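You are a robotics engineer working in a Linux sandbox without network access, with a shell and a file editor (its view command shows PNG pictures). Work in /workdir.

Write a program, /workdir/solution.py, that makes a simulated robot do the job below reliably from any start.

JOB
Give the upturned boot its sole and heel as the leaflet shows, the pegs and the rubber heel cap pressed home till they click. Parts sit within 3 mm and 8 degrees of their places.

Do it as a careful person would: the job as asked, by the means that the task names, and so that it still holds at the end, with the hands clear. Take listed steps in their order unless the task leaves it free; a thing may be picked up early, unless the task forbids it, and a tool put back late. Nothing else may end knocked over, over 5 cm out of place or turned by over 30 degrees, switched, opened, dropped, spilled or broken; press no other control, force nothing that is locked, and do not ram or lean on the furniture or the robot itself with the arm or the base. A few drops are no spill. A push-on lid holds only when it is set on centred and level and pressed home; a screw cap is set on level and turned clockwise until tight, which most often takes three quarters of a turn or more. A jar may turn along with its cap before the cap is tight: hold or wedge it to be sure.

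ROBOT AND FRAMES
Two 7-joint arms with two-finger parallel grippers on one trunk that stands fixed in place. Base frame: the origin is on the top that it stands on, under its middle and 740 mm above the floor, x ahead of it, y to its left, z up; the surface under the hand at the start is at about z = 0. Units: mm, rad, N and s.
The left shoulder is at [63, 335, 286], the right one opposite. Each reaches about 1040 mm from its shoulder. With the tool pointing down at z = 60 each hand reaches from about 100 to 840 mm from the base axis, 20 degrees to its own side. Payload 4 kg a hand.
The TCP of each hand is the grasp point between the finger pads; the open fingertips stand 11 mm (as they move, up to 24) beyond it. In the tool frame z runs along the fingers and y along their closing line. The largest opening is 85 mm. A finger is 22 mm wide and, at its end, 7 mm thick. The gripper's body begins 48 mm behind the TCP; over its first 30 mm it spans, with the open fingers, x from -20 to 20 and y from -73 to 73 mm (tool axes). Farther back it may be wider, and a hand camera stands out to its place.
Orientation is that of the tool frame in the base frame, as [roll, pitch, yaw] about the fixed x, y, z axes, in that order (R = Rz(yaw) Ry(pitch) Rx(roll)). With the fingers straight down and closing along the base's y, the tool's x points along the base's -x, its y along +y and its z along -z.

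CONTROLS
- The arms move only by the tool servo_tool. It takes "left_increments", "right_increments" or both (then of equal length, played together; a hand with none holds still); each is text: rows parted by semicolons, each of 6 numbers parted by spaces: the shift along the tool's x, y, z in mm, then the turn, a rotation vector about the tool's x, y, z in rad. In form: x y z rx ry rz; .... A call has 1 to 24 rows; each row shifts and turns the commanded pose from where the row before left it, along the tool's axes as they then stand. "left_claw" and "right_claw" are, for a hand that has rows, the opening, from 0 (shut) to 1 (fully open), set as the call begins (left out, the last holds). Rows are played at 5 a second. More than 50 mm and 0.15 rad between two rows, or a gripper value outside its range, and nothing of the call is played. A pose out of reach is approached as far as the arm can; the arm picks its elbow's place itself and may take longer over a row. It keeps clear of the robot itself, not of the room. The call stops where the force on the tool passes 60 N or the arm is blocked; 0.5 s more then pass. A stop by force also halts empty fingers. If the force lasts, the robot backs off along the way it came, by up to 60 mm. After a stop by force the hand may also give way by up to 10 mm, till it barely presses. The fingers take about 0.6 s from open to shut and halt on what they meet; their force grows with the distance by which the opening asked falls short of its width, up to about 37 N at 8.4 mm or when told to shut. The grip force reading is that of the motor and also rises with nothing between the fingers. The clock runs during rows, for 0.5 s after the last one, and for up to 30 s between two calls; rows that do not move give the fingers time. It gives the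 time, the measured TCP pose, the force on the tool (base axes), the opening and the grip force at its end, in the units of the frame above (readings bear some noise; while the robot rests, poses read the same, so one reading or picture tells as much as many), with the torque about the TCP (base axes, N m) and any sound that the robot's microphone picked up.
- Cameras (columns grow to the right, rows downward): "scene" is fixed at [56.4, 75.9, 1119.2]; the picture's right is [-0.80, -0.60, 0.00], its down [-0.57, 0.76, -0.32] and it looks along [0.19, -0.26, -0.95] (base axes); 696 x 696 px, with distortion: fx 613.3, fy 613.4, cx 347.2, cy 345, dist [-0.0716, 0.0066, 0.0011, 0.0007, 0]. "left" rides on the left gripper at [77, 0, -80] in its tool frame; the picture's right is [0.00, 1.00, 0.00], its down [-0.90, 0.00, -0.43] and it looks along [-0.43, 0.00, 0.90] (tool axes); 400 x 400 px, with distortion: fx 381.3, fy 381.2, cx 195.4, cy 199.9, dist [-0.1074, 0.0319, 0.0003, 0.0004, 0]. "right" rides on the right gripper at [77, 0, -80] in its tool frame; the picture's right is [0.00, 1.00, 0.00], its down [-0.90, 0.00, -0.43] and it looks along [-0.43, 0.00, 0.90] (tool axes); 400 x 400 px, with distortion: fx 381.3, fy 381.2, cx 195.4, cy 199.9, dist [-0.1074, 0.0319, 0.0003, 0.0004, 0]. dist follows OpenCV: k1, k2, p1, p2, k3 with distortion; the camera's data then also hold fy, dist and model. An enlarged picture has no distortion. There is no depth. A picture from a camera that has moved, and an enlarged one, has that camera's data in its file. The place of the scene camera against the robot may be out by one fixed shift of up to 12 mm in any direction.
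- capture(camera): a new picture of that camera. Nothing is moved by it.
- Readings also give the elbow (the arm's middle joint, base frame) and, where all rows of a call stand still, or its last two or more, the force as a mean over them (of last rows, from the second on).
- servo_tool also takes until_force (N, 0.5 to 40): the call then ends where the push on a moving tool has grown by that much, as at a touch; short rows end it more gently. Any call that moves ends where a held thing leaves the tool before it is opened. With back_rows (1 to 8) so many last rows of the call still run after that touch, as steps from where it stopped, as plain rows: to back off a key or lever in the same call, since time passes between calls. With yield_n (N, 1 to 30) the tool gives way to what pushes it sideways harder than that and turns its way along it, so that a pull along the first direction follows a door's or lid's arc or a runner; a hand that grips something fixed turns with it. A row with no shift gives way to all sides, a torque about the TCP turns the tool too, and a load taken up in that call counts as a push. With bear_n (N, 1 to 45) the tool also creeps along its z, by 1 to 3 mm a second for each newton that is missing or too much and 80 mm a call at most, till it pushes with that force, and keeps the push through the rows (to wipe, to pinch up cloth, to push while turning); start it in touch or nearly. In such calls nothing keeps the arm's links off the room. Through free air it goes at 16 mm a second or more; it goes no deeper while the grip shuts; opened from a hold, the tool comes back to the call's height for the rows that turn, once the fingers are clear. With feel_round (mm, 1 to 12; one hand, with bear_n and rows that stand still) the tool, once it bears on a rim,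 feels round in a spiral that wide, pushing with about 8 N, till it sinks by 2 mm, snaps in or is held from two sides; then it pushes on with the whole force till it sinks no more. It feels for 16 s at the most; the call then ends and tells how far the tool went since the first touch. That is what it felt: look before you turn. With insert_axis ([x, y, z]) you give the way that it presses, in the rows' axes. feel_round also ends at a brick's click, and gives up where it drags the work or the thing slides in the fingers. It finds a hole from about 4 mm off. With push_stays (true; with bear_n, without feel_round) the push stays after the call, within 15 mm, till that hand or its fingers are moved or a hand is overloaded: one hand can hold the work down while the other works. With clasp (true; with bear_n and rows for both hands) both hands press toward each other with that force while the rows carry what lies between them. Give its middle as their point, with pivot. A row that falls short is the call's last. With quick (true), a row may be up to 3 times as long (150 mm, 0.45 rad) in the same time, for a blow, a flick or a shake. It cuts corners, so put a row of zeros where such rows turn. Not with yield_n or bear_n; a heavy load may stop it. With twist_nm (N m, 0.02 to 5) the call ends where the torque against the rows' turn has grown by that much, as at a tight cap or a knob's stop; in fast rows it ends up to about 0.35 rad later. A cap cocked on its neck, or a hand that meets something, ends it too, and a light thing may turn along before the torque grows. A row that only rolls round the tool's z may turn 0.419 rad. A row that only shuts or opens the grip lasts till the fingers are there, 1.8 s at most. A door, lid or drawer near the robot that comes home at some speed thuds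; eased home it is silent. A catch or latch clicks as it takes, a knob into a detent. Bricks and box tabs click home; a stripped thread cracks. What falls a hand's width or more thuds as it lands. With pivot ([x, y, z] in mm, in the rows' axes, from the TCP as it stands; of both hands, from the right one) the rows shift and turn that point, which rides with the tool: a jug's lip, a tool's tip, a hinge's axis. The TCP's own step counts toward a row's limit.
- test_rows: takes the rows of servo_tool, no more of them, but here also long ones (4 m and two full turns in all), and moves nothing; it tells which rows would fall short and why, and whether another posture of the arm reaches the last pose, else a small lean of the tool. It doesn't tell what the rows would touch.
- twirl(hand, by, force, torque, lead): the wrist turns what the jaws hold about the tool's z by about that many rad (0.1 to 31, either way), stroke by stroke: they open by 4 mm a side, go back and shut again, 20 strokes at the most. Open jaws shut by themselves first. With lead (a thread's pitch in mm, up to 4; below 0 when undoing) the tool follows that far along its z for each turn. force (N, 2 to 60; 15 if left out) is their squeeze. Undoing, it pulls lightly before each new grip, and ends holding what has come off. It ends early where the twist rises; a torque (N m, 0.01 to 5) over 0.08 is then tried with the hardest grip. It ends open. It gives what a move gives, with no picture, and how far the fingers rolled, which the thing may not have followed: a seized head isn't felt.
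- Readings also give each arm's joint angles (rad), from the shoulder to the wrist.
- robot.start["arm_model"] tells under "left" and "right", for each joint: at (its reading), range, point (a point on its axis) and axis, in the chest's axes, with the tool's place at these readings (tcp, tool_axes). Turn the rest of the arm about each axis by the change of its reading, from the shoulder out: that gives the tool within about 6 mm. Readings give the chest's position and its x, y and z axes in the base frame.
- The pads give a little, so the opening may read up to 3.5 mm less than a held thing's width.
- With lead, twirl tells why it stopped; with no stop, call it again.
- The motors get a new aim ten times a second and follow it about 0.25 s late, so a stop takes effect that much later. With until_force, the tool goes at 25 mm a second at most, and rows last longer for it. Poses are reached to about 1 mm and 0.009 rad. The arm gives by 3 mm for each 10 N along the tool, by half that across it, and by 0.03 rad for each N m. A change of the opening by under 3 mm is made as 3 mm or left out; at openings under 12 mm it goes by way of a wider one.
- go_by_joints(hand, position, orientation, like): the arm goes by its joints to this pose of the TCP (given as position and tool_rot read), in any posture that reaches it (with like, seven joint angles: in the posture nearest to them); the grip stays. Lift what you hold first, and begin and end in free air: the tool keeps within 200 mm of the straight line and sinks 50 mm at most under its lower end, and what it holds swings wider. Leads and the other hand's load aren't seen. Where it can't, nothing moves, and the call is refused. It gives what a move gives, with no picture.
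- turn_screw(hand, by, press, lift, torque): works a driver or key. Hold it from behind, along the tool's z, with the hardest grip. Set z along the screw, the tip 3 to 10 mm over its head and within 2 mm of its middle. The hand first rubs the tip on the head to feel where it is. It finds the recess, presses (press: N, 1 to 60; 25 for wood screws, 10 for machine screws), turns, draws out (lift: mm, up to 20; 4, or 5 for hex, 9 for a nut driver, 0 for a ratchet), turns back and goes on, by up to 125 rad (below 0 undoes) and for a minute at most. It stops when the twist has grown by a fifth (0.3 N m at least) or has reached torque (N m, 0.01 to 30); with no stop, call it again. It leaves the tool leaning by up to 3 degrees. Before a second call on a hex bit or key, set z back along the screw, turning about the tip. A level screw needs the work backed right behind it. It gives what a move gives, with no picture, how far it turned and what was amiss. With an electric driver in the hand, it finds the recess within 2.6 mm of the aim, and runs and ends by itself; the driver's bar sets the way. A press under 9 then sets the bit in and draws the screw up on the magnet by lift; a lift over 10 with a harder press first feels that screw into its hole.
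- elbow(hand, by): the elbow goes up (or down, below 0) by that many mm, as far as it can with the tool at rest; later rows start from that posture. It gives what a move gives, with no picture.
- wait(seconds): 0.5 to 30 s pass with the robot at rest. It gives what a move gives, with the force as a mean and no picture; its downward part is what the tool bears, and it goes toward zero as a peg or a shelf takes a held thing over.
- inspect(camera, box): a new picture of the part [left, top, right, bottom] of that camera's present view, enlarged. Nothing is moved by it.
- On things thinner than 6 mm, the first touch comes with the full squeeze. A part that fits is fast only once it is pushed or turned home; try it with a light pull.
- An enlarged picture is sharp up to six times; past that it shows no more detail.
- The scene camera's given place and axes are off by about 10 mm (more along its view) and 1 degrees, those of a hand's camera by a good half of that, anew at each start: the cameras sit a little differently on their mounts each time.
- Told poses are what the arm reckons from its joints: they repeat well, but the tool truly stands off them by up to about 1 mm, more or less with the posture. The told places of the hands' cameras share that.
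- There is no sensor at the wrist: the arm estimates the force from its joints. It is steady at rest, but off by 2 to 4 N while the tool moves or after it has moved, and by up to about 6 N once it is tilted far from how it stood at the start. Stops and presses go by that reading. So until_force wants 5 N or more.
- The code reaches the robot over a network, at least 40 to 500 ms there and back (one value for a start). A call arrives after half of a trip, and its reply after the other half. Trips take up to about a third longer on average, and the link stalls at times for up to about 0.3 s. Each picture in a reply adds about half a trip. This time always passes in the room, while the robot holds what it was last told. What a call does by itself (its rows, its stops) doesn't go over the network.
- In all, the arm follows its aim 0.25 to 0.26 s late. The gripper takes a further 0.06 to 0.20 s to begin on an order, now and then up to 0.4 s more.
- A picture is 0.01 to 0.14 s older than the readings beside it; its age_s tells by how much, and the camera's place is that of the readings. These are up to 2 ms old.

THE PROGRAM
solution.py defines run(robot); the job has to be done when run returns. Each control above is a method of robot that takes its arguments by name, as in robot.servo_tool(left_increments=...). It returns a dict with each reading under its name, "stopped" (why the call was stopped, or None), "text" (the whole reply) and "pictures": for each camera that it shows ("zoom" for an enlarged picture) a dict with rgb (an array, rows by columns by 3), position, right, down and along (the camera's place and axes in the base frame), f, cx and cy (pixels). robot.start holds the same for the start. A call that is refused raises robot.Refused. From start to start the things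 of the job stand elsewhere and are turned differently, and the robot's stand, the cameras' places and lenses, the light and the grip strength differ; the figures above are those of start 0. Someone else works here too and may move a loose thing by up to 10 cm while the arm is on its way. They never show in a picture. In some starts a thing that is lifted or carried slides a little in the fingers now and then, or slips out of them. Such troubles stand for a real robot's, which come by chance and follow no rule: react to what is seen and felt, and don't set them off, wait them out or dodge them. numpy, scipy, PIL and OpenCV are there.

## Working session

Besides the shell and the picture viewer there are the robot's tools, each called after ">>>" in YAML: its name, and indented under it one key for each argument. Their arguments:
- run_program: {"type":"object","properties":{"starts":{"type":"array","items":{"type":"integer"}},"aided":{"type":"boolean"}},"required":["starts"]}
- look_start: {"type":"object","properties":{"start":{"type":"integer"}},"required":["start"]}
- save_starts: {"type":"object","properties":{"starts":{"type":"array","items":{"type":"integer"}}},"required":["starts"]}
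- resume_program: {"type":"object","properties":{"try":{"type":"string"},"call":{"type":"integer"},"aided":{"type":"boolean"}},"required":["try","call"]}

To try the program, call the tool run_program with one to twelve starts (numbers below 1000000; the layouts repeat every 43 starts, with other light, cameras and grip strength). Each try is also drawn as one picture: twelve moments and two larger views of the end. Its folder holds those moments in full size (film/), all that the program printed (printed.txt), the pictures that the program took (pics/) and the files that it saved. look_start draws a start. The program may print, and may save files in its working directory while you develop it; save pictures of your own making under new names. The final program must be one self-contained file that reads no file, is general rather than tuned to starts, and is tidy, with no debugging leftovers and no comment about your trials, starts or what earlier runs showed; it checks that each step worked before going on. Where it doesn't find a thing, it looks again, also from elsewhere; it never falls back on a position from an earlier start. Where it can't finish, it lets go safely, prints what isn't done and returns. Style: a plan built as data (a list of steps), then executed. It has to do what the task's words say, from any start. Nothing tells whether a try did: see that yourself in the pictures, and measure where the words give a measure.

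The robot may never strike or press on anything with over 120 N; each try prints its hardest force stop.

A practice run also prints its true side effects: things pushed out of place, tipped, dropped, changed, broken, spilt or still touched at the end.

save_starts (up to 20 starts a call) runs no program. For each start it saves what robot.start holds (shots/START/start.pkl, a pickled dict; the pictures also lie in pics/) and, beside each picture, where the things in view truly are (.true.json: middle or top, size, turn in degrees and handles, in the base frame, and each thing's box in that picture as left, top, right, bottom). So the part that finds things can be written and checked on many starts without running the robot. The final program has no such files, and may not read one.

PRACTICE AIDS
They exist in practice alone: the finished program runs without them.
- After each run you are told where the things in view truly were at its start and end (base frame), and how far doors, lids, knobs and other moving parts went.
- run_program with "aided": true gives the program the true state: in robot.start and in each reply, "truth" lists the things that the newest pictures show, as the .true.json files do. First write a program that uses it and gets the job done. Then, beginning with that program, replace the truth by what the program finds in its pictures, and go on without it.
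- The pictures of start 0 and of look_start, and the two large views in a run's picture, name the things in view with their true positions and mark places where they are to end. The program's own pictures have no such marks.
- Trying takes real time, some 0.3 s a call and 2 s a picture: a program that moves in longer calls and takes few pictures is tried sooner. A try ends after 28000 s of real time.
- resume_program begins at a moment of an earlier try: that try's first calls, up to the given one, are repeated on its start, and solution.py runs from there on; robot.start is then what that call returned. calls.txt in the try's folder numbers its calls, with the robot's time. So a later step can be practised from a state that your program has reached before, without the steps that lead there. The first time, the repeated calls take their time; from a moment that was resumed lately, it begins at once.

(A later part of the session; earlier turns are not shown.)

```bash
cd /workdir; sed -n 262,420p dev/p7_steps.py
```

```text
                below = apply(arm.tool @ self.held, self.step.shape.middle) * [1, 1, 0] + 10 * UP
                self.held, arm.load, self.tumbled = None, NO_BALLS, True
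                boot = apply(self.bench.room.boot, (65, 0, 12))
                self.places = [boot, below][::1 if length((below - boot)[:2]) < 70 else -1]
        balls = arm.balls(arm.angles, arm.width)
        if arm.gaps(balls).min() < min(arm.gaps(balls + [0, 0, 35, 0]).min(), 5):
            arm.line(raised(arm.aim, 35), 6, until_force=15)

    def is_gripped(self):
        return self.arm.grip_force > 2 and 2.5 < self.arm.width < self.grip.width + 4

    def is_squashed(self):
        return self.step.shape is OUTSOLE and self.is_gripped() and self.arm.width < self.grip.width - 12

    def is_there(self):
        """Whether the part that has just been found is on its seat already, as a slanting look from close by tells."""
        middle = apply(self.bench.room.boot @ self.step.seat, self.step.shape.middle)
        if length((self.places[0] - middle) * [1, 1, 0.4]) > 7:
            return False
        self.arm = self.bench.active
        return self.arm.view(middle, 130 + self.step.shape.size / 3, (-10, 0, 10, 55)) and (self.check() or self.settle())

    def choose_grip(self):
        """The arm and the grip for the part as it lies, or None."""
        found, picture = self.found, self.bench.overviews[-1]
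        bare, choices = np.float32(picture.table()), []
        for cost, grip in grip_choices(self.step, found, found.pose, (0, 10, -10)):
            tool = taking(self.bench, self.step, found.pose, grip)
            tips = apply(tool, fingertip(grip.width) * UP)
            cost += sum(more for place, axis, more in self.tried
                        if length(tips - place) < 6 + found.shape.size / 7 and abs(axis @ tool[:3, 1]) > 0.9)
            cost += crowding(self.bench.room, picture, bare, tool, grip.width)
            choices += [(cost + 2 * self.used[arm, grip.tool.tobytes()] + 4 * self.balked[arm], arm, grip)
                        for arm in self.bench.arms.values()]
        return best_grip(self.bench, self.step, found.pose, found.side, choices)

    def drag_out(self):
        """Bears on a part that lies awkwardly with the shut fingertips, and drags it toward open table."""
        bench, room, (shape, _, frame, _, _) = self.bench, self.bench.room, self.found
        bench.left.barred, bench.right.barred, self.tried = [], [], []
        points = apply(frame, shape.inner[::3])
        ways = [way for way in DRAG * COMPASS if room.distance(points + way / 2).min() > min(room.distance(points).min(), 0) - 3]
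        ways.sort(key=lambda way: -np.mean(np.minimum(room.free_space(points + way), 25)
                                           + np.minimum(room.distance(points + 2 * way + 100 * UP), 90)))
        sites = [move(*apply(frame, shape.middle + [share * shape.size, 0, 0])) for share in ((0,) if shape is PEG else (0, -0.3, 0.3))]
        for way, site in product(ways[:4], sites):
            tools = [grip.tool for grip in grips_at(site, range(0, 360, 30), 0, pitches=(0, 20, -20, -32, 45, 57))]
            cost, arm, tool = min(((effort(arm, tool, 0, approach(tool, HOVER)) + 4 * tool[2, 2], arm, tool)
                                   for tool, arm in product(tools, bench.arms.values())), key=first)
            if cost + effort(arm, move(*way) @ tool, 0, approach(move(*way) @ tool, HOVER)) < np.inf:
                self.arm = arm
                bench.make_way(arm, tool[:3, 3])
                arm.open(0)
                arm.travel(approach(tool, HOVER))
                arm.glide(approach(tool, 15), until_force=15)
                arm.line(raised(tool, -12), 2, until_force=8)
                arm.line(move(*way[:2], -4) @ arm.aim, 5, until_force=18)
                arm.line(approach(arm.aim, HOVER))
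                self.places.insert(0, self.places[0] + way)
                return

    def pick(self):
        """Measures the part from just above, takes it and lifts it."""
        bench, step, (shape, _, frame, spread, pictures) = self.bench, self.step, self.found
        standing = shape is PEG and frame[2, 2] > 0.7
        low = self.places[0][2] < CLUTTER and not standing
        choice = None if low and sum(cost >= 5 for _, _, cost in self.tried) >= 3 else self.choose_grip()
        if choice is None:
            if low:
                self.drag_out()
            raise Trouble("no hand could take it where it lay")
        self.arm, self.grip = arm, grip = choice
        arm.clicked = False
        bench.make_way(arm, frame[:3, 3], bench.room.boot[:3, 3])
        tool = taking(bench, step, frame, grip)
        self.tried.append([apply(tool, fingertip(grip.width) * UP), tool[:3, 1], 1.5])
        self.used[arm, grip.tool.tobytes()] += 1
        self.balked[arm] += 1
        arm.travel(approach(tool, HOVER))
        self.balked[arm] -= 1
        arm.open(grip.width + PLAY)
        pictures = pictures + [arm.look(corners(shape, frame, 8))]
        found = fit(shape, pictures, frame, spread, 4, above_block if standing else everywhere)
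        if found.support < 0.5:
            self.mistakes.append(self.places[0])
            raise Trouble("it does not lie where it was seen")
        tool = taking(bench, step, found.pose, grip)
        arm.glide(approach(tool, 24), until_force=15)
        deep = int(grip.slant > 0 or self.tumbled and step.shape in (PEG, SHANK) and not standing)     # till the tips press
        touched = arm.line(raised(tool, -4 * deep), 3 - deep, until_force=8)["stopped"]
        if arm.tool[2, 3] - tool[2, 3] > 3 + deep:
            self.tried[-1][2] = 15
            raise Trouble("the fingers met something on their way down")
        if deep and touched:
            arm.line(raised(arm.aim, -3.5), 2)
        arm.open(max(grip.width - grip.squeeze, 0))
        self.held = inverse(arm.tool) @ found.pose @ grip.tool @ inverse(skewed(grip, found.pose, -grip.skew).tool)
        self.misses, self.probes, self.found = 0, chain([np.zeros(3)], self.ring), self.found._replace(pose=found.pose)
        if self.is_squashed() and step.grips is sole_grips:
            self.step, self.tried = step._replace(grips=soft_sole_grips), [[*self.tried[-1][:2], 0]]
            if abs(grip.tool[0, 3] - SOLE_BALANCE) > 12:
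                self.let_go(approach(arm.aim, 24))
                raise Trouble("it yields, and has to be taken by its middle")
        self.tried[-1][2] = 5
        if not self.is_gripped():
            self.let_go(approach(arm.aim, 24))
            raise Trouble("the fingers did not close on it")
        arm.load = np.c_[apply(self.held, shape.inner[::4]), np.full(len(shape.inner[::4]), 4)]
        self.lift()
        self.tried[-1][2] = 1.5

    def lift(self):
        """Lifts the part. One that hangs askew on a peg is levelled first, or it would draw the peg out; one that lies
        under the boot is drawn out from there."""
        arm, step, seat = self.arm, self.step, self.bench.boots[self.arm.name] @ self.step.seat
        holes = apply(inverse(seat) @ arm.tool @ self.held, np.c_[HOLES, np.zeros(3)])
        if step.entry > step.rim and length(holes[:, :2] - HOLES).min() < 2.5 and holes[:, 2].min() < step.entry:
            arm.line(raised(seat, min(holes[:, 2].max(), step.entry + 1)) @ inverse(self.held), 1.5, until_force=7)
        balls = placed(arm.aim, np.vstack([arm.load, hand_balls(arm.width)]))
        ways = 30 * AROUND * (balls[:, 2].min() < CLUTTER) + 45 * UP
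        gaps = [min(np.min(self.bench.room.distance(balls[:, :3] + way) - balls[:, 3]), 10)
                - 50 * (arm.solve(move(*way) @ arm.aim) is None) for way in ways]
        top = move(*ways[np.argmax(gaps)]) @ arm.aim
        if length((top - arm.aim)[:2, 3]) > 1:
            arm.glide(raised(arm.aim, 10), 5)
            arm.glide(raised(top, -22), 8, until_force=15)
        arm.glide(top, 8)

    def measure(self):
        """Measures how the part sits in the fingers, where it may have slid or yielded. Tells whether it was seen."""
        arm, shape = self.arm, self.found.shape
        if self.step.shape in (OUTSOLE, CAP) and arm.width < self.grip.width - (2.5 if shape.arched else 1):
            shape = shape.reshaped(*1 + ((arm.width + 0.2) / self.grip.width - 1) * self.held[1, :2] ** 2)
        sighted, tips = inverse(arm.told_mount) @ self.held, move(z=-fingertip(arm.width)) @ self.held @ move(*shape.middle)
        picture = arm.look(corners(shape, arm.tool @ self.held, 12))
        frame = picture.told @ sighted

        def off_the_pads(points):
            x, y, z = np.moveaxis(apply(self.held, points), -1, 0)
            return (np.abs(x) > PAD_HALF_WIDTH + 2) | (np.abs(y) < arm.width / 2 - 4) | (z > fingertip(arm.width) + 2)

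        best = None
        for give in (0, 5, 12):
            if shape is PEG:
                sag = give * np.r_[arm.tool[2, :3] * [1, 0, 1], 0, 0, 0]
                spread, keep = doubt(0.3, 0.3, 0.4, 0.01, 0.01, 0.01) + np.outer(sag, sag), off_the_pads
            else:
                spread, keep = doubt(1 + give, 0.5, 0.6 + 0.6 * give, 0.015, 0.03 + 0.03 * give, 0.009), everywhere
                spread += doubt(0, 0, 20, 1, 0, 0) * self.grip.slant ** 2 + doubt(10, 0, 0, 0, 0, 0.4) * self.grip.skew ** 2
            found = fit(shape, [picture], frame, doubt_at(tips, spread), 3 + give, keep)
            best = found if best is None or found.support > max(best.support + 0.1, 0.5) else best
            if best.support > 0.8:
                break
        self.held = inverse(arm.tool) @ (best.pose if best.support > 0.45 else frame)
        return best.support > 0.45

    def bring(self):
        """Carries the part to over its seat. Gives the seat, or None where the part has to be taken anew."""
        arm, step = self.arm, self.step
```

```bash
cd /workdir; cat dev/p5_job.py dev/p6_parts.py dev/p8_run.py
```

```text
# --------------------------------------------------------------------------------------------------------- workbench

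SURVEY = [("left", move(400, 130, 470) @ downward(0, 10 * DEGREE)),
          ("right", move(310, -280, 470) @ downward(0, 20 * DEGREE)),
          ("left", move(330, 230, 470) @ downward(-90 * DEGREE, 12 * DEGREE)),
          ("right", move(330, -120, 470) @ downward(0, 10 * DEGREE)),
          ("left", move(250, 100, 470) @ downward(40 * DEGREE, 20 * DEGREE)),
          ("right", move(300, -60, 470) @ downward(60 * DEGREE, 25 * DEGREE))]
# Yaw against the arm's own direction, pitch and distance of the views by which a camera is trued on the boot: three of
# the far ones first, then the near ones, which are like those at work.
FAR_VIEWS = [(0, 25, 300), (0, -5, 220), (-75, 45, 240), (0, 50, 240), (75, 25, 220), (-40, 30, 240), (40, 0, 240)]
NEAR_VIEWS = [(-140, 0, 150), (-90, 25, 160), (-45, 0, 145), (0, 30, 160), (45, 0, 145), (90, 25, 160), (140, 0, 150)]
PARKED = [(180, 310, -8), (270, 330, 0), (400, 400, 10), (380, 660, 40)]        # reach, height and pitch of an idle hand
TABLE_GRID = np.array(list(product(np.arange(-240.0, 640, 80), np.arange(-680.0, 700, 80), [10.0])))
VIEW_DOUBT = doubt(0.3, 0.3, 0.3, 0.002, 0.002, 0.002)      # between two poses of an arm


class Bench:
    """The two arms and what they know of the table."""

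    def __init__(self, robot):
        self.robot = robot
        self.left, self.right = Arm(robot, "left"), Arm(robot, "right")
        self.arms = {"left": self.left, "right": self.right}
        self.room = Room([self.left.linkage.shoulder, self.right.linkage.shoulder])
        for arm, other in ((self.left, self.right), (self.right, self.left)):
            arm.room, arm.other = self.room, other
        self.boots = {}         # the boot's pose as each arm measures it
        self.overviews = []
        self.unseen = TABLE_GRID
        self.searched = []      # where the part that is being looked for is not
        self.active = self.right

    def take_in(self, picture):
        """Learns the boot's place and the room's bounds from a wide picture, and keeps it for finding parts."""
        picture.lens.learn_hue(picture)
        self.overviews.append(picture)
        if self.room.boot is None:
            for hint in spot(BOOT, picture, SEAT_HEIGHT + 5, count=1):
                found = fit(BOOT, [picture], hint.pose, doubt(10, 10, 10, 0.01, 0.01, 0.1), 6)
                if hint.score > 0.55 and found.support > 0.7:
                    self.room.boot = found.pose
        self.room.note(picture)
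        clear, inside = picture.sample(cv2.erode(picture.clear, np.ones((25, 25)), borderValue=0), TABLE_GRID[:, None])
        rays = np.linspace(TABLE_GRID, picture.camera[:3, 3], 16)[1:]
        unhidden = self.room.body_distance(rays.reshape(-1, 3)).reshape(15, -1).min(0) > 0
        seen = TABLE_GRID[(clear[:, 0] > 0.9) & inside[:, 0] & unhidden]
        self.unseen = self.unseen[length(self.unseen[:, None] - seen).min(1, initial=99) > 1]
        return picture

    def explore(self, near):
        """Looks at the nearest stretch of table that has not been seen lately. Tells whether there was one."""
        places = self.unseen[self.room.distance(self.unseen) > -25]
        if len(places):
            nearest = places[np.argmin(length(places - near))]
            self.unseen = self.unseen[length(self.unseen - nearest) > 90]
            arm = self.view(places[length(places - nearest) < 170].mean(0), 380) or self.view(nearest, 300)
            if arm:
                self.take_in(arm.look())
        return len(places) > 0

    def survey(self):
        """Looks over the table from high up. Tells whether the boot and the leaflet were found."""
        for arm in self.arms.values():
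            arm.lens.learn_hue(arm.first_view)
        for index, (name, tool) in enumerate(SURVEY):
            arm = self.arms[name]
            if index < 3 or self.room.leaflet is None:
                if not arm.reach(tool):
                    self.make_way(arm, tool[:3, 3])
                    arm.travel(tool)
                self.take_in(arm.look())
        for arm in self.arms.values():
            self.room.note(arm.first_view)
        return self.room.leaflet is not None

    def make_way(self, arm, *places):
        """Parks the other arm well away from the places where an arm is going to work."""
        self.active, idle = arm, arm.other

        def distance(angles):
            balls = idle.balls(angles, idle.width)
            rods = [(place * [1, 1, 0], place * [1, 1, 0] + 700 * UP) for place in places]
            rods += [(top, arm.linkage.shoulder + 400 * UP) for _, top in rods]
            return min(np.min(rod_distance(balls[:, :3], *rod) - balls[:, 3]) for rod in rods)

        choices = [(min(distance(idle.angles), 260), None)]
        for yaw, (reach, height, pitch) in product(np.arange(-120, 121, 15), PARKED):
            tool = move(*idle.linkage.shoulder[:2], height, yaw=yaw * DEGREE) @ move(reach) @ downward(0, pitch * DEGREE)
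            angles = idle.posture(tool, 25) if choices[0][0] < 240 else None
            if angles is not None:
                choices.append((min(distance(angles), 260) - 12 * np.abs(angles - idle.angles).max() - 10, tool))
        for _, tool in sorted(choices, key=lambda choice: -choice[0]):
            if tool is None or idle.reach(tool):
                return

    def view(self, point, distance, arms=None):
        """Brings a camera to look at a point. Gives its arm, or None."""
        def effort(arm):
            return abs(length(point[:2] - arm.linkage.shoulder[:2]) - 350) + 120 * (arm is not self.active)

        for arm in sorted(arms or self.arms.values(), key=effort):
            self.make_way(arm, point)
            if arm.view(point, distance):
                return arm
        return None

    def true_camera(self, arm):
        """Measures the boot from several sides, which tells both its pose and how the camera sits on the hand."""
        boot, sightings = self.room.boot, []
        self.make_way(arm, boot[:3, 3], apply(boot, 2 * BOOT.middle))
        outward = np.arctan2(*(boot[:2, 3] - arm.linkage.shoulder[:2])[::-1])
        for view in FAR_VIEWS + NEAR_VIEWS:
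            near, (yaw, pitch, distance) = view in NEAR_VIEWS, view
            middle = apply(boot, (40, 0, 0) if near else BOOT.middle)
            tool = arm.viewpoint(middle, distance, outward + yaw * DEGREE, pitch * DEGREE)
            if near != (len(sightings) >= 3) or arm.posture(tool) is None or not arm.reach(tool):
                continue
            picture = arm.look()
            hints = [] if near else spot(BOOT, picture, middle[2], middle, 30, count=1)
            guess, spread = hints[0].pose if hints else boot, 3 if near else 10
            found = fit(BOOT, [picture], guess, doubt(spread, spread, spread, 0.03, 0.03, 0.05), 4 if near else 6)
            if found.support > 0.75:
                sightings.append((picture.told, inverse(picture.camera) @ found.pose, found.doubt + VIEW_DOUBT))
                boot, arm.lens.error = reconcile(sightings, boot)
                self.room.boot = boot
        self.boots[arm.name] = boot
        return len(sightings) >= 5


def reconcile(sightings, boot):
    """The pose of the level boot and the error of the camera's mount that agree best with sightings of the boot."""
    about = move(*BOOT.middle)

    def unpack(values):
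        return move(*values[:3], yaw=values[3]), nudge(values[4:])

    def misfits(values):
        frame, error = unpack(values)
        parts = [np.linalg.solve(np.linalg.cholesky(spread), gap(told @ error @ seen @ about, frame @ about))
                 for told, seen, spread in sightings]
        return np.concatenate(parts + [values[4:] / np.repeat([6, 0.01], 3), [(values[2] - SEAT_HEIGHT) / 0.7]])

    start = np.r_[boot[:3, 3], heading(boot), np.zeros(6)]
    return unpack(least_squares(misfits, start, x_scale=[1, 1, 1, 0.01] + [1] * 3 + [0.01] * 3).x)


# ----------------------------------------------------------------------------------------------------- finding parts

# shape is the part as it shows; side is 1 where it lies right way up and -1 where it lies upside down.
Sighting = namedtuple("Sighting", "shape side pose doubt pictures")
PEDESTAL = 17.0         # height at which the small parts are laid out
TILTS = [(0, 0), (0, 0.3), (0, -0.3), (0.3, 0), (-0.3, 0)]


def corners(shape, frame, margin):
    """The corners of a box round a posed shape."""
    points = shape.edges(shape.middle + [300, 0, 100])[0]
    return apply(frame, list(product(*zip(points.min(0) - margin, points.max(0) + margin))))


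def tilted(shape, frame, **angles):
    return frame @ move(*shape.middle, **angles) @ move(*-shape.middle)


def guesses(shape, level):
    """Poses, with their doubts, in which a plate may lie where its colour was seen."""
    if shape is PEG_BLOCK:
        yield level, doubt(5, 5, 0.3, 0.005, 0.005, 0.1)
    elif shape.arched:
        for pitch, yaw in product((0, -0.3, 0.3), (0, np.pi)):
            yield tilted(shape, level, yaw=yaw, pitch=pitch), doubt(10, 10, 15, 0.25, 0.25, 0.1)
    else:
        yield level, doubt(5, 5, 10, 0.01, 0.01, 0.1)
        for roll, pitch in TILTS:
            yield tilted(shape, level, roll=roll, pitch=pitch), doubt(5, 5, 10, 0.2, 0.2, 0.2)


def readings(shape, picture, point, radius):
    """The ways in which a loose part may lie near a point, by the colours in a picture."""
    if shape is PEG:
        for (outline, placing), spread in zip(PEG_OUTLINES, (doubt(8, 4, 4, 0.1, 0.05, 0.01), doubt(4, 4, 5, 0.01, 0.01, 0.01))):
            for hint in spot(outline, picture, point[2] + outline.top - 10, point, radius):
                yield from [Sighting(PEG, 1, hint.pose @ placing, spread, [])] * (hint.score > 0.3)
    else:
        for side in (1, -1) if shape.arched else (1,):
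            model = shape if side > 0 else shape.reshaped(1, side)
            for hint in spot(model, picture, point[2], point, radius, count=2):
                if hint.score > 0.3:
                    yield from (Sighting(model, side, *guess, []) for guess in guesses(model, hint.pose))


def recognise(room, shape, picture, point, radius):
    """The reading of a picture that its edges bear out best, or None. The likelier readings come first."""
    best, support = None, 0.7
    for reading in readings(shape, picture, point, radius):
        found = fit(reading.shape, [picture], reading.pose, reading.doubt, 3 + shape.size / 30)
        overhang = shape.size / 2 if len(shape.holes) else 3
        if found.support > support and room.bears(apply(found.pose, reading.shape.inner), overhang):
            best, support = reading._replace(pose=found.pose), found.support + (0.03 if shape.arched else 0.12)
        if support > 0.93:
            break
    return best


def examine(bench, arm, shape, point):
    """Looks for a loose part near a point, and measures it in an enlarged picture. Gives the sighting or None."""
    rough = recognise(bench.room, shape, bench.take_in(arm.look()), point, 90 if shape.arched or point[2] > 100 else 50)
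    if rough is None:
        return None
    picture = arm.look(corners(rough.shape, rough.pose, 10))
    spread = rough.doubt + doubt(0, 0, 0, 0.02, 0.02, 0)
    found = fit(rough.shape, [picture], rough.pose, spread, 3)
    ray = picture.camera[:3, 3] - apply(found.pose, rough.shape.middle)
    sunk = max(2 - apply(found.pose, rough.shape.inner)[:, 2].min(), 0)
    frame = move(*sunk * ray / ray[2]) @ found.pose
    return rough._replace(pose=frame, doubt=spread, pictures=[picture]) if found.support > 0.6 else None


def second_look(arm, found):
    """A small part that has tumbled may lie at any height and slope, which takes a view from another side to tell."""
    shape, _, frame, spread, pictures = found
    middle = apply(frame, shape.middle)
    ray = unit(middle - pictures[0].camera[:3, 3])
    if shape.arched or not arm.view(middle, 190, unlike=ray):
        return found
    pictures, spread = pictures + [arm.look(corners(shape, frame, 22))], spread + doubt(0, 0, 0, 0.2, 0.2, 0)
    support = 0.6
    for (roll, pitch), depth in product(TILTS, (0, 8, -8)):
        both = fit(shape, pictures, move(*depth * ray) @ tilted(shape, frame, roll=roll, pitch=pitch), spread, 4)
        if both.support > support:
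            found, support = found._replace(pose=both.pose, doubt=spread, pictures=pictures), both.support + 0.04
        if support > 0.97:
            break
    return found


def with_side(found):
    """The sighting of a small plate that has tumbled, with the side that it shows: the shank's back has no rib, the
    cap's has holes, and a lift's outline is not quite the same on both sides."""
    shape, _, frame, spread, pictures = found
    if shape is SHANK:
        over = relief(pictures[0], frame @ move(z=2.5), 15, 4.3) < 0.02
    elif shape is CAP:
        over = relief(pictures[0], frame @ move(HOLES[0][0], 0, CAP.top), 1.5, 18) > 0.07
    elif shape in (BROWN_LIFT, CREAM_LIFT, RED_LIFT):
        right, wrong = (fit(model, pictures, frame, spread, 2).misfit for model in (shape, shape.reshaped(1, -1)))
        over = wrong < 0.85 * right
    else:
        over = False
    return found._replace(shape=shape.reshaped(1, -1), side=-1) if over else found


def leads(bench, shape, places):
    """Points where a plate may lie: the given ones, then what pictures hint at, with new pictures as they run out."""
    height = PEDESTAL + shape.thickness if 40 < shape.size < 100 else max(shape.top, 12)
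    read, faint = [], []
    yield from places
    while True:
        unread = [picture for picture in bench.overviews if picture not in read]
        if unread:
            read.append(unread[-1])
            hints = [hint for hint in spot(shape, unread[-1], height) if hint.score > 0.3]
            faint = sorted(faint + [hint for hint in hints if hint.score <= 0.6], key=lambda hint: hint.score)[-5:]
            yield from (apply(hint.pose, shape.middle) for hint in hints if hint.score > 0.6)
        elif faint:
            yield apply(faint.pop().pose, shape.middle)
        elif not bench.explore(places[0] if places else bench.room.boot[:3, 3]):
            return


def search(bench, shape, points):
    """Looks closely at one point after another until a loose part is found. Gives its sighting or None."""
    for point in points:
        new = all(shape is not sought or length(point - other) > 45 for sought, other in bench.searched)
        if new and bench.room.distance(point[None])[0] > -25:
            arm = bench.view(point, 190 + 0.55 * shape.size)
            bench.searched.append((shape, point))
            found = arm and examine(bench, arm, shape, point)
            if found:
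                return found
    return None


def above_block(points):
    return points[..., 2] > 14


def peg_in_block(bench):
    """The sighting of a peg that stands in the block, or None."""
    block = search(bench, PEG_BLOCK, leads(bench, PEG_BLOCK, []))
    if block is None:
        return None
    picture, slots = block.pictures[-1], [block.pose @ move(x, 0, 4.0) for x in (-40, 0, 40)]
    likeness = picture.likeness(PEG.colour)
    slots = [slot for slot in slots if picture.sample(likeness, apply(slot, PEG.inner[12:])[:, None])[0].mean() > 0.25]
    slot = max(slots, key=lambda slot: length(slot[:3, 3] - bench.right.linkage.shoulder), default=None)
    return None if slot is None else Sighting(PEG, 1, slot, doubt(1, 1, 0.7, 0.015, 0.015, 0.01), [])


def locate(bench, shape, places, mistakes):
    """Finds a loose part, first at the places where it was last known to be, but not where it was mistaken twice."""
    bench.searched = [(shape, place) for place in mistakes if np.sum(length(mistakes - place) < 45) > 1]
    if shape is PEG:
        found = (search(bench, PEG, places) or peg_in_block(bench)
                 or search(bench, PEG, leads(bench, PEG_OUTLINES[0][0], places)))
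    else:
        found = search(bench, shape, leads(bench, shape, places))
    if found is None:
        mistakes.clear()
        bench.unseen = TABLE_GRID
        raise Trouble("it was not found")
    return found
ATTEMPTS = 16


def persist(name, attempt, *arguments):
    """Repeats an attempt until it tells of success."""
    for _ in range(ATTEMPTS):
        try:
            if attempt(*arguments):
                return
        except Trouble as trouble:
            print(f"{name}: {trouble}")
    raise Trouble(f"{name} did not succeed")


def prepare(bench):
    persist("the survey of the table", bench.survey)
    for arm in (bench.left, bench.right):
        try:
            persist(f"truing the {arm.name} camera", bench.true_camera, arm)
        except Trouble:
            del bench.arms[arm.name]
            bench.active = arm.other
    if not bench.arms:
        raise Trouble("neither camera could be trued on the boot")


def execute(bench, plan):
    """Carries out the steps in their order. Gives the fitter that was at work last, and the steps that are not done."""
    for number, step in enumerate(plan):
        fitter = Fitter(bench, step)
        try:
            persist(step.name, step.work, fitter)
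        except Trouble:
            return fitter, plan[number:]
        if step.shape is PEG:
            bench.room.pegs.append(step.seat[:2, 3])
    return fitter, []


def run(robot):
    bench, undone = Bench(robot), PLAN
    try:
        prepare(bench)
        fitter, undone = execute(bench, PLAN)
        fitter.recover()
        if fitter.held is not None:
            fitter.set_down()
        bench.active.line(raised(bench.active.aim, 60), until_force=10)
    except Trouble as trouble:
        print(f"Stopped: {trouble}.")
    print(f"Not done: {', '.join(step.name for step in undone)}." if undone else "The sole and the heel are fitted.")
```

```bash
cd /workdir; cat dev/p1_geometry.py dev/p2_shapes.py; cat dev/x_debug.py; cat dev/lf.sh
```

```text
"""Gives the upturned boot its pegs, shank, filler, soles, heel lifts and heel cap.

The hands' cameras find each part by its colour and outline and measure its pose by its edges. Each part is measured
where it lies, again in the fingers, and once more on the boot. Lengths are in mm, poses are 4 x 4 matrices.
"""
from collections import Counter, namedtuple
from itertools import chain, cycle, islice, product

import cv2
import numpy as np
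from scipy.interpolate import CubicSpline
from scipy.linalg import block_diag
from scipy.ndimage import gaussian_filter1d
from scipy.optimize import least_squares
from scipy.spatial.transform import Rotation


# ---------------------------------------------------------------------------------------------------------- geometry

UP = np.array([0.0, 0.0, 1.0])
DEGREE = np.pi / 180


def first(choice):
    return choice[0]


def length(vectors):
    return np.linalg.norm(vectors, axis=-1)


def unit(vectors):
    return np.asarray(vectors, float) / np.maximum(length(vectors), 1e-9)[..., None]


def turn(vector):
    """The rotation matrix of a rotation vector."""
    return cv2.Rodrigues(np.asarray(vector, float))[0]


def pose(rotation=np.eye(3), position=(0, 0, 0)):
    matrix = np.eye(4)
    matrix[:3, :3], matrix[:3, 3] = rotation, position
    return matrix


def move(x=0.0, y=0.0, z=0.0, roll=0.0, pitch=0.0, yaw=0.0):
    return pose(turn([0, 0, yaw]) @ turn([0, pitch, 0]) @ turn([roll, 0, 0]), (x, y, z))


def nudge(step):
    """The pose of a shift and a rotation vector."""
    return pose(turn(step[3:]), step[:3])


def inverse(frame):
    return pose(frame[:3, :3].T, -frame[:3, :3].T @ frame[:3, 3])


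def apply(frame, points):
    return np.asarray(points, float) @ frame[:3, :3].T + frame[:3, 3]


def gap(start, end):
    """The shift and the rotation vector that lead from one pose to another, in the axes of the first."""
    between = inverse(start) @ end
    return np.r_[between[:3, 3], Rotation.from_matrix(between[:3, :3]).as_rotvec()]


def raised(frame, height):
    return move(z=height) @ frame


def backed(tool, distance):
    return tool @ move(z=-distance)


def heading(frame):
    return np.arctan2(frame[1, 0], frame[0, 0])


def roll_pitch_yaw(frame):
    rest = turn(-heading(frame) * UP) @ frame[:3, :3]
    return np.array([np.arctan2(-rest[1, 2], rest[1, 1]), np.arctan2(-rest[2, 0], rest[0, 0]), heading(frame)])


def downward(yaw=0.0, pitch=0.0):
    """A tool that points down with its camera's side toward yaw; a positive pitch swings the fingers to that side."""
    return move(yaw=yaw, roll=np.pi) @ move(pitch=pitch)


def box_distance(points, low, high):
    """Signed distance of points from a box."""
    beyond = np.maximum(np.subtract(low, points), np.subtract(points, high))
    return length(np.maximum(beyond, 0)) + np.minimum(beyond.max(-1), 0)


def rod_distance(points, start, end):
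    """Distance of points from a straight piece of line."""
    axis, offset = np.subtract(end, start), points - np.asarray(start, float)
    return length(offset - np.clip(offset @ axis / (axis @ axis), 0, 1)[..., None] * axis)


# ------------------------------------------------------------------------------------------------------------ shapes
# The boot's frame has its origin in the rear peg hole, x toward the toe and z up. Soles, lifts and the cap have theirs
# under their rear hole, the other parts under their middle.

INSOLE = [(-12.4, 0), (-11, -9.2), (-5.4, -16.1), (5, -20.6), (20, -23.7), (40, -25.7), (58, -26.9), (76, -28.5),
          (94, -29.8), (112, -30.1), (130.1, -28.5), (146.4, -24.3), (158.6, -18.2), (167, -10.7), (171, -0.1),
          (170.6, 10.2), (165.5, 19.4), (155.9, 25.4), (141.9, 29.8), (126, 31.5), (110, 31.4), (93.9, 29.5),
          (77.9, 26.9), (66, 25.1), (56, 24.5), (40, 24.6), (20, 23.5), (5, 20.7), (-5.4, 16.1), (-11, 9.2)]
HOLES = [(22, -12), (22, 12), (0, 0)]
BREAST = 36.0           # where the flat front of the heel lies
SEAT_HEIGHT = 142.6     # of the boot's heel seat above the table
RAMP = np.arctan2(9.42, 54.7)
PEG_LENGTH, PEG_RADIUS, PEG_CHAMFER, PEG_DEPTH = 34.5, 3.0, 1.2, 8.0
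PEG_TOP = PEG_LENGTH - PEG_DEPTH

# A colour as log(red / green), log(blue / green) and log(green), each less that of the table, and their tolerances.
Colour = namedtuple("Colour", "red blue light hue_spread light_spread shiny", defaults=(0.06, 0.35, False))


def arch(x):
    """Height of the insole along the boot."""
    return np.interp(x, [39.3, 94, 141, 241], [0, 9.42, 9.42, -4.2])


def resample(loop, spacing):
    """Evenly spaced points along a closed polygon."""
    loop = np.vstack([loop, loop[:1]])
    run = np.r_[0, np.cumsum(length(np.diff(loop, axis=0)))]
    spots = np.linspace(0, run[-1], int(run[-1] / spacing), endpoint=False)
    return np.c_[np.interp(spots, run, loop[:, 0]), np.interp(spots, run, loop[:, 1])]


def sole_outline(margin):
    knots = np.array(INSOLE + INSOLE[:1])
    run = np.r_[0, np.cumsum(length(np.diff(knots, axis=0)))]
    curve, spots = CubicSpline(run, knots, bc_type="periodic"), np.arange(0, run[-1], 0.5)
    return curve(spots) + margin * unit(curve(spots, 1))[:, ::-1] * [1, -1]


def heel_outline(margin):
    outline = sole_outline(margin)
    return outline[outline[:, 0] <= BREAST + 0.25]


def rounded_box(x, y, size_x, size_y, radius):
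    angles = (np.arange(64) + 0.5) * np.pi / 32
    ring = np.c_[np.cos(angles), np.sin(angles)]
    return (x, y) + np.sign(ring) * (size_x / 2 - radius, size_y / 2 - radius) + radius * ring


def peg_holes(radius):
    return [rounded_box(x, y, 2 * radius, 2 * radius, radius) for x, y in HOLES]


class Plate:
    """A flat or arched part, given by the outlines in its upper face (all anticlockwise)."""

    shading = 0.6       # how much the log of the brightness varies over it

    def __init__(self, outline, thickness, colour, holes=(), pockets=(), arched=False, top=None):
        self.outline, self.holes, self.thickness, self.colour = outline, holes, thickness, colour
        self.top = thickness if top is None else top
        self.arched = arched
        self.size = np.ptp(outline[:, 0])
        self.middle = self.on_top((outline.min(0) + outline.max(0))[None] / 2)[0]
        loops = [(outline, 1, 1.2 + self.size / 80)] + [(loop, -1, 1.3) for loop in holes]
        edges = []
        for loop, side, spacing in loops + [(loop, -1, 4.0) for loop in pockets]:
            fine = self.on_top(resample(loop, spacing / 4))
            tangents = unit(np.roll(fine, -1, axis=0) - np.roll(fine, 1, axis=0))
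            edges.append(np.c_[fine, tangents, side * np.cross(tangents, UP), np.full(len(fine), side > 0)][::4])
        edges = np.vstack(edges)
        self.points, self.tangents, self.outward = edges[:, :3], edges[:, 3:6], edges[:, 6:9]
        self.walls = edges[:, 9] * thickness
        self.inner = (self.points - 2.0 * self.outward)[self.walls > 0]

    def on_top(self, places):
        return np.c_[places, self.top + self.arched * arch(places[:, 0])]

    def reshaped(self, along, across):
        """The part with its length and its width scaled; -1 across turns it over."""
        sign, centre = int(np.sign(across)), self.middle[:2] * [1, 0]
        outline, *holes = [(loop[::sign] - centre) * [along, across] + centre for loop in [self.outline, *self.holes]]
        return Plate(outline, self.thickness, self.colour, holes, arched=sign * self.arched)

    def edges(self, eye):
        """Points on the edges seen from the eye, their tangents, outward directions and the walls under them."""
        return self.points, self.tangents, self.outward, self.walls


class Peg:
    """A chamfered dowel along z."""

    colour, arched, holes, shading = Colour(0.42, -0.2, -0.05, 0.12, 0.5), False, (), 3.0
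    size = top = PEG_LENGTH
    middle = PEG_LENGTH / 2 * UP
    inner = np.outer(np.arange(2, PEG_LENGTH - 1), UP)

    def edges(self, eye):
        """The silhouette from the eye: two straight sides and the two rounded ends."""
        view = unit(self.middle - eye)
        side = unit(np.cross(view, UP))
        along = np.cross(side, view)
        heights = np.outer(np.linspace(2, PEG_LENGTH - 2, 26), UP)
        points = [heights + PEG_RADIUS * side, heights - PEG_RADIUS * side]
        outward = [np.tile(side, (26, 1)), np.tile(-side, (26, 1))]
        angles = np.linspace(25, 155, 9) * DEGREE
        for end, sign in ((0, -1), (PEG_LENGTH, 1)):
            normals = np.outer(np.cos(angles), side) + sign * np.outer(np.sin(angles), along)
            spokes = unit(normals * [1, 1, 0])
            face = end * UP + (PEG_RADIUS - PEG_CHAMFER) * spokes
            shoulder = (end - sign * PEG_CHAMFER) * UP + PEG_RADIUS * spokes
            points.append(np.where(np.sum((face - shoulder) * normals, axis=1, keepdims=True) > 0, face, shoulder))
            outward.append(normals)
        points, outward = np.vstack(points), np.vstack(outward)
        tangents = np.cross(view, outward)
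        tangents[:52] = UP
        return points, tangents, outward, np.zeros(len(points))


BOOT = Plate(sole_outline(0), 7.0, Colour(0.33, -0.175, 0.27), peg_holes(3.25), arched=True, top=0,
             pockets=[rounded_box(66.5, 0, 52, 14, 3.2), rounded_box(118, 3.5, 44, 42, 8.2)])
PEG_BLOCK = Plate(rounded_box(0, 0, 140, 40, 0.5), 16.0, Colour(0.125, 0.155, 0.03, 0.05))
PEG = Peg()
LYING = move(-PEG_LENGTH / 2, 0, PEG_RADIUS, pitch=np.pi / 2)       # a peg's pose when it lies on the origin
# How a loose peg looks from above, lying and standing, with its pose in that outline's frame.
PEG_OUTLINES = [(Plate(rounded_box(0, 0, PEG_LENGTH, 6, 1), PEG_RADIUS, PEG.colour), LYING),
                (Plate(rounded_box(0, 0, 7, 7, 3.5), 25.0, PEG.colour), move())]
SHANK = Plate(rounded_box(0, 0, 50, 12, 3.1), 1.5, Colour(0.17, 0.12, 0.45, 0.035, 0.4, shiny=True))
CORK = Plate(rounded_box(0, 0, 42, 40, 8.3), 4.0, Colour(0.48, -0.33, 0.03, 0.08))
MIDSOLE = Plate(sole_outline(1.5), 4.0, Colour(0.48, -0.32, 0.1, 0.07), peg_holes(3.5), arched=True)
OUTSOLE = Plate(sole_outline(1.5), 4.5, Colour(0.25, 0.115, -0.68), peg_holes(3.5), arched=True)
BROWN_LIFT = Plate(heel_outline(0.5), 4.4, Colour(0.55, -0.085, -0.5, 0.08), peg_holes(3.55))
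CREAM_LIFT = Plate(heel_outline(-0.33), 4.4, Colour(0.26, -0.085, 0.46), peg_holes(3.55))
RED_LIFT = Plate(heel_outline(-1.1), 4.4, Colour(0.92, 0.01, -0.66, 0.14), peg_holes(3.55))
CAP = Plate(heel_outline(-1.63), 6.6, Colour(0.245, 0.115, -0.65))


# ---- development harness
import warnings as _w; _w.simplefilter('ignore')
import pickle as _pk, time as _time, traceback as _tb, builtins as _bi
np.set_printoptions(linewidth=200, suppress=True, precision=2)
_log=open('log.txt','w'); _state={'t':0,'calls':0}; _sum=[]
def log(*a): _bi.print(*a,file=_log); _log.flush()
_msgs={}
def print(*a):
    log('>>>',*a); m=' '.join(map(str,a)).replace('fitting the ','').replace('was stopped on its way: stopped','stop').replace('the held thing left the tool','LEFT').replace(' (right hand)','').replace(' (left hand)','')
    if 'returned False' not in m: _msgs.setdefault(m[:64] if 'File' not in m else m[-300:],[]).append(int(_state['t']))
def show(T): return '(%.2f %.2f %.2f | %.2f %.2f %.2f)'%(*T[:3,3],*np.degrees(Rotation.from_matrix(T[:3,:3]).as_euler('xyz')))
_NAME={id(v):k for k,v in list(globals().items()) if isinstance(v,(Plate,Peg))}
_pics=[]; _fits=[]; _rooms=[]
_pinit=Picture.__init__
def _init(self,data,lens,tool=None,width=None,*a,**k):
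    _pinit(self,data,lens,tool,width,*a,**k); self.n=len(_pics)
    _pics.append(dict(data=data,tool=tool,width=width,error=lens.error.copy(),hue=lens.table_hue.copy()))
Picture.__init__=_init
_fit=fit
def fit(shape,picture,guess,guess_doubt,*a,**k):
    f=_fit(shape,picture,guess,guess_doubt,*a,**k)
    _fits.append((_NAME.get(id(shape)),[p.n for p in picture],guess,guess_doubt,tuple(f),[p.lens.error.copy() for p in picture],a[0] if a else 4))
    g=gap(guess@move(*shape.middle),f.pose@move(*shape.middle))
    log('   fit%d %s p%s %s sup %.2f moved %s'%(len(_fits)-1,_NAME.get(id(shape)),[p.n for p in picture],show(f.pose),f.support,g*[1,1,1,57.3,57.3,57.3]))
    return f
_call=Arm.call
def _c(self,control,**a):
    try: r=_call(self,control,**a)
    except Refusal as e:
        print('refused'); log('  REFUSED',e,show(self.tool),self.angles,{k:np.round(v,2) for k,v in a.items() if k in ('position','orientation','like')}); raise
    self._last=(control,a,r); _state['t']=r['t']; _state['calls']+=1; return r
Arm.call=_c
def _wrap(name):
    f=getattr(Arm,name)
    def g(self,target,*a,**k):
        try: return f(self,target,*a,**k)
        finally:
            if hasattr(self,'_last'):
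                c,aa,r=self._last; e=gap(target,self.tool)
                extra=' '.join(l for l in r['text'].split('\n') if not l.startswith(('left_','right_','left joints','right joints','chest','t:','stopped')))
                log('  %s %s t%.0f #%d %s err %s w%.1f/%.0f F%s %s %s %s'%(self.name[0],name,r['t'],_state['calls']+len(_pics)-2,target[:3,3].round(1),e*[1,1,1,57.3,57.3,57.3],self.width,r[self.name+'_grip_force'],np.round(r[self.name+'_ft_force']),{a:(round(float(b),1) if np.isscalar(b) else '') for a,b in k.items() if a!='rest'} or '',(r['stopped'] or '')[:150],extra))
    setattr(Arm,name,g)
_wrap('line'); _wrap('reach')
_route=Arm.route
def _ro(self,target):
    t=_time.time(); r=_route(self,target)
    if r is None or len(r)>3 or _time.time()-t>2: log('   route',self.name,r and len(r),'cpu %.1f'%(_time.time()-t))
    if r is None: _pk.dump((dict(vars(self.room)),{a.name:(a.aim,a.angles,a.width,a.load) for a in (self,self.other)},self.name,target),open('noroute%d.pkl'%min(len(_rooms),3),'wb')); _rooms.append(0)
    return r
Arm.route=_ro
def _dumpstate(b,name):
    st=dict(call=_state['calls']+len(_pics)-2+_state.get('offset',0),room=dict(vars(b.room)),boots=b.boots,active=b.active.name,unseen=b.unseen,
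        overviews=[(_pics[p.n]['data'],'left' if p.lens is b.left.lens else 'right',p.tool,p.width,p.clear.astype(np.float16)) for p in b.overviews],
        arms={n:dict(aim=a.aim,barred=a.barred,lens=dict(vars(a.lens))) for n,a in b.arms.items()})
    _states[name]=st; return st['call']
_states={}
_finit=Fitter.__init__
def _fi(self,bench,step):
    log('STEP',step.name,'call',_dumpstate(bench,step.name)); _finit(self,bench,step)
Fitter.__init__=_fi
def _fa(_f):
    def g(self):
        r=_f(self)
        if not r: print(self.step.name+': attempt returned False')
        return r
    return g
PLAN=[s._replace(work=_fa(s.work)) for s in PLAN]
_fin=Fitter.feel_in
def _fe(self,seat):
    p=_fin(self,seat); d=(p-seat)[:2,3]; log('  depth %.1f'%(seat[2,3]+self.step.entry-(self.arm.tool@self.held)[2,3]))
    if length(d)>0: print(self.step.name+': probe %s'%d.round(1))
    return p
Fitter.feel_in=_fe
_cg=Fitter.choose_grip
def _cgw(self):
    t=_time.time(); out=_cg(self); out and log('  grip',out[0].name,show(out[1].tool),'pitch',out[1].pitch,'cost %.1f'%out[1].cost,'side',self.found.side,'cpu %.1f'%(_time.time()-t)); return out
Fitter.choose_grip=_cgw
for _n in ('set_down','press','drag_out'):
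    def _w(self,_f=getattr(Fitter,_n),_n=_n):
        print(self.step.name+': '+_n); return _f(self)
    setattr(Fitter,_n,_w)
_se=Fitter.settle
def _sew(self):
    r=_se(self)
    if self.step.rim: print(self.step.name+': settle %s'%r)
    return r
Fitter.settle=_sew
class _Proxy:
    def __init__(s,robot,start): s._r=robot; s.start=start
    def __getattr__(s,k): return getattr(s._r,k)
def restore(robot,run,name):
    states,start=_pk.load(open(f'/workdir/runs/{run}/states.pkl','rb')); st=states[name]
    b=Bench(_Proxy(robot,start)); vars(b.room).update(st['room']); b.boots=st['boots']; b.active=b.arms[st['active']]; b.unseen=st['unseen']
    for n,a in b.arms.items():
        if n+'_position' in robot.start: a.read(robot.start)
        a.aim=st['arms'][n]['aim']; a.barred=st['arms'][n]['barred']; vars(a.lens).update(st['arms'][n]['lens'])
    for data,n,tool,width,clear in st['overviews']:
        p=Picture(data,b.arms[n].lens,tool,width); p.clear=np.float32(clear); b.overviews.append(p)
    for a in b.arms.values(): a.call('wait',seconds=0.5)
    _state['start']=start
    return b,PLAN[[s.name for s in PLAN].index(name):]
def auto(robot,*runs):
    best=[]
    for run in runs:
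        states,start=_pk.load(open(f'/workdir/runs/{run}/states.pkl','rb'))
        for name,st in states.items():
            best.append((sum(length(np.array(robot.start[n+'_position'])-st['arms'][n]['aim'][:3,3]) for n in ('left','right') if n+'_position' in robot.start),run,name))
    d,run,name=min(best); _bi.print(run,name,round(d,1))
    return restore(robot,run,name)
ATTEMPTS=12
_run=globals().get('experiment',run)
def run(robot):
    t=_time.time()
    try: _run(robot)
    except Exception: print(_tb.format_exc()[-700:])
    _pk.dump((_pics,_fits),open('debug.pkl','wb')); _pk.dump((_states,_state.get('start',dict(robot.start))),open('states.pkl','wb')); _bi.print(' | '.join('%s @%d%s'%(m,ts[0],'x%d'%len(ts) if len(ts)>1 else '') for m,ts in _msgs.items()))
#!/bin/sh
# lf.sh RUN 'step' from to : condensed log
/workdir/dev/lg.sh $1 "$2" 2000 220 | sed -E 's/err \[[^]]*\]//; s/moved.*//; s/stopped (in row [0-9]+)? ?:/STOP/' | grep -v "opening.: 85\| route " | awk '/ fit/{n++; last=$0; next} {if(n)print "  [" n "]" last; n=0; print}' | sed -E "s/\{'opening': ([0-9.]+)\}/o\1/; s/ +/ /g" | cut -c1-120 | sed -n "${3:-1},${4:-80}p"
```

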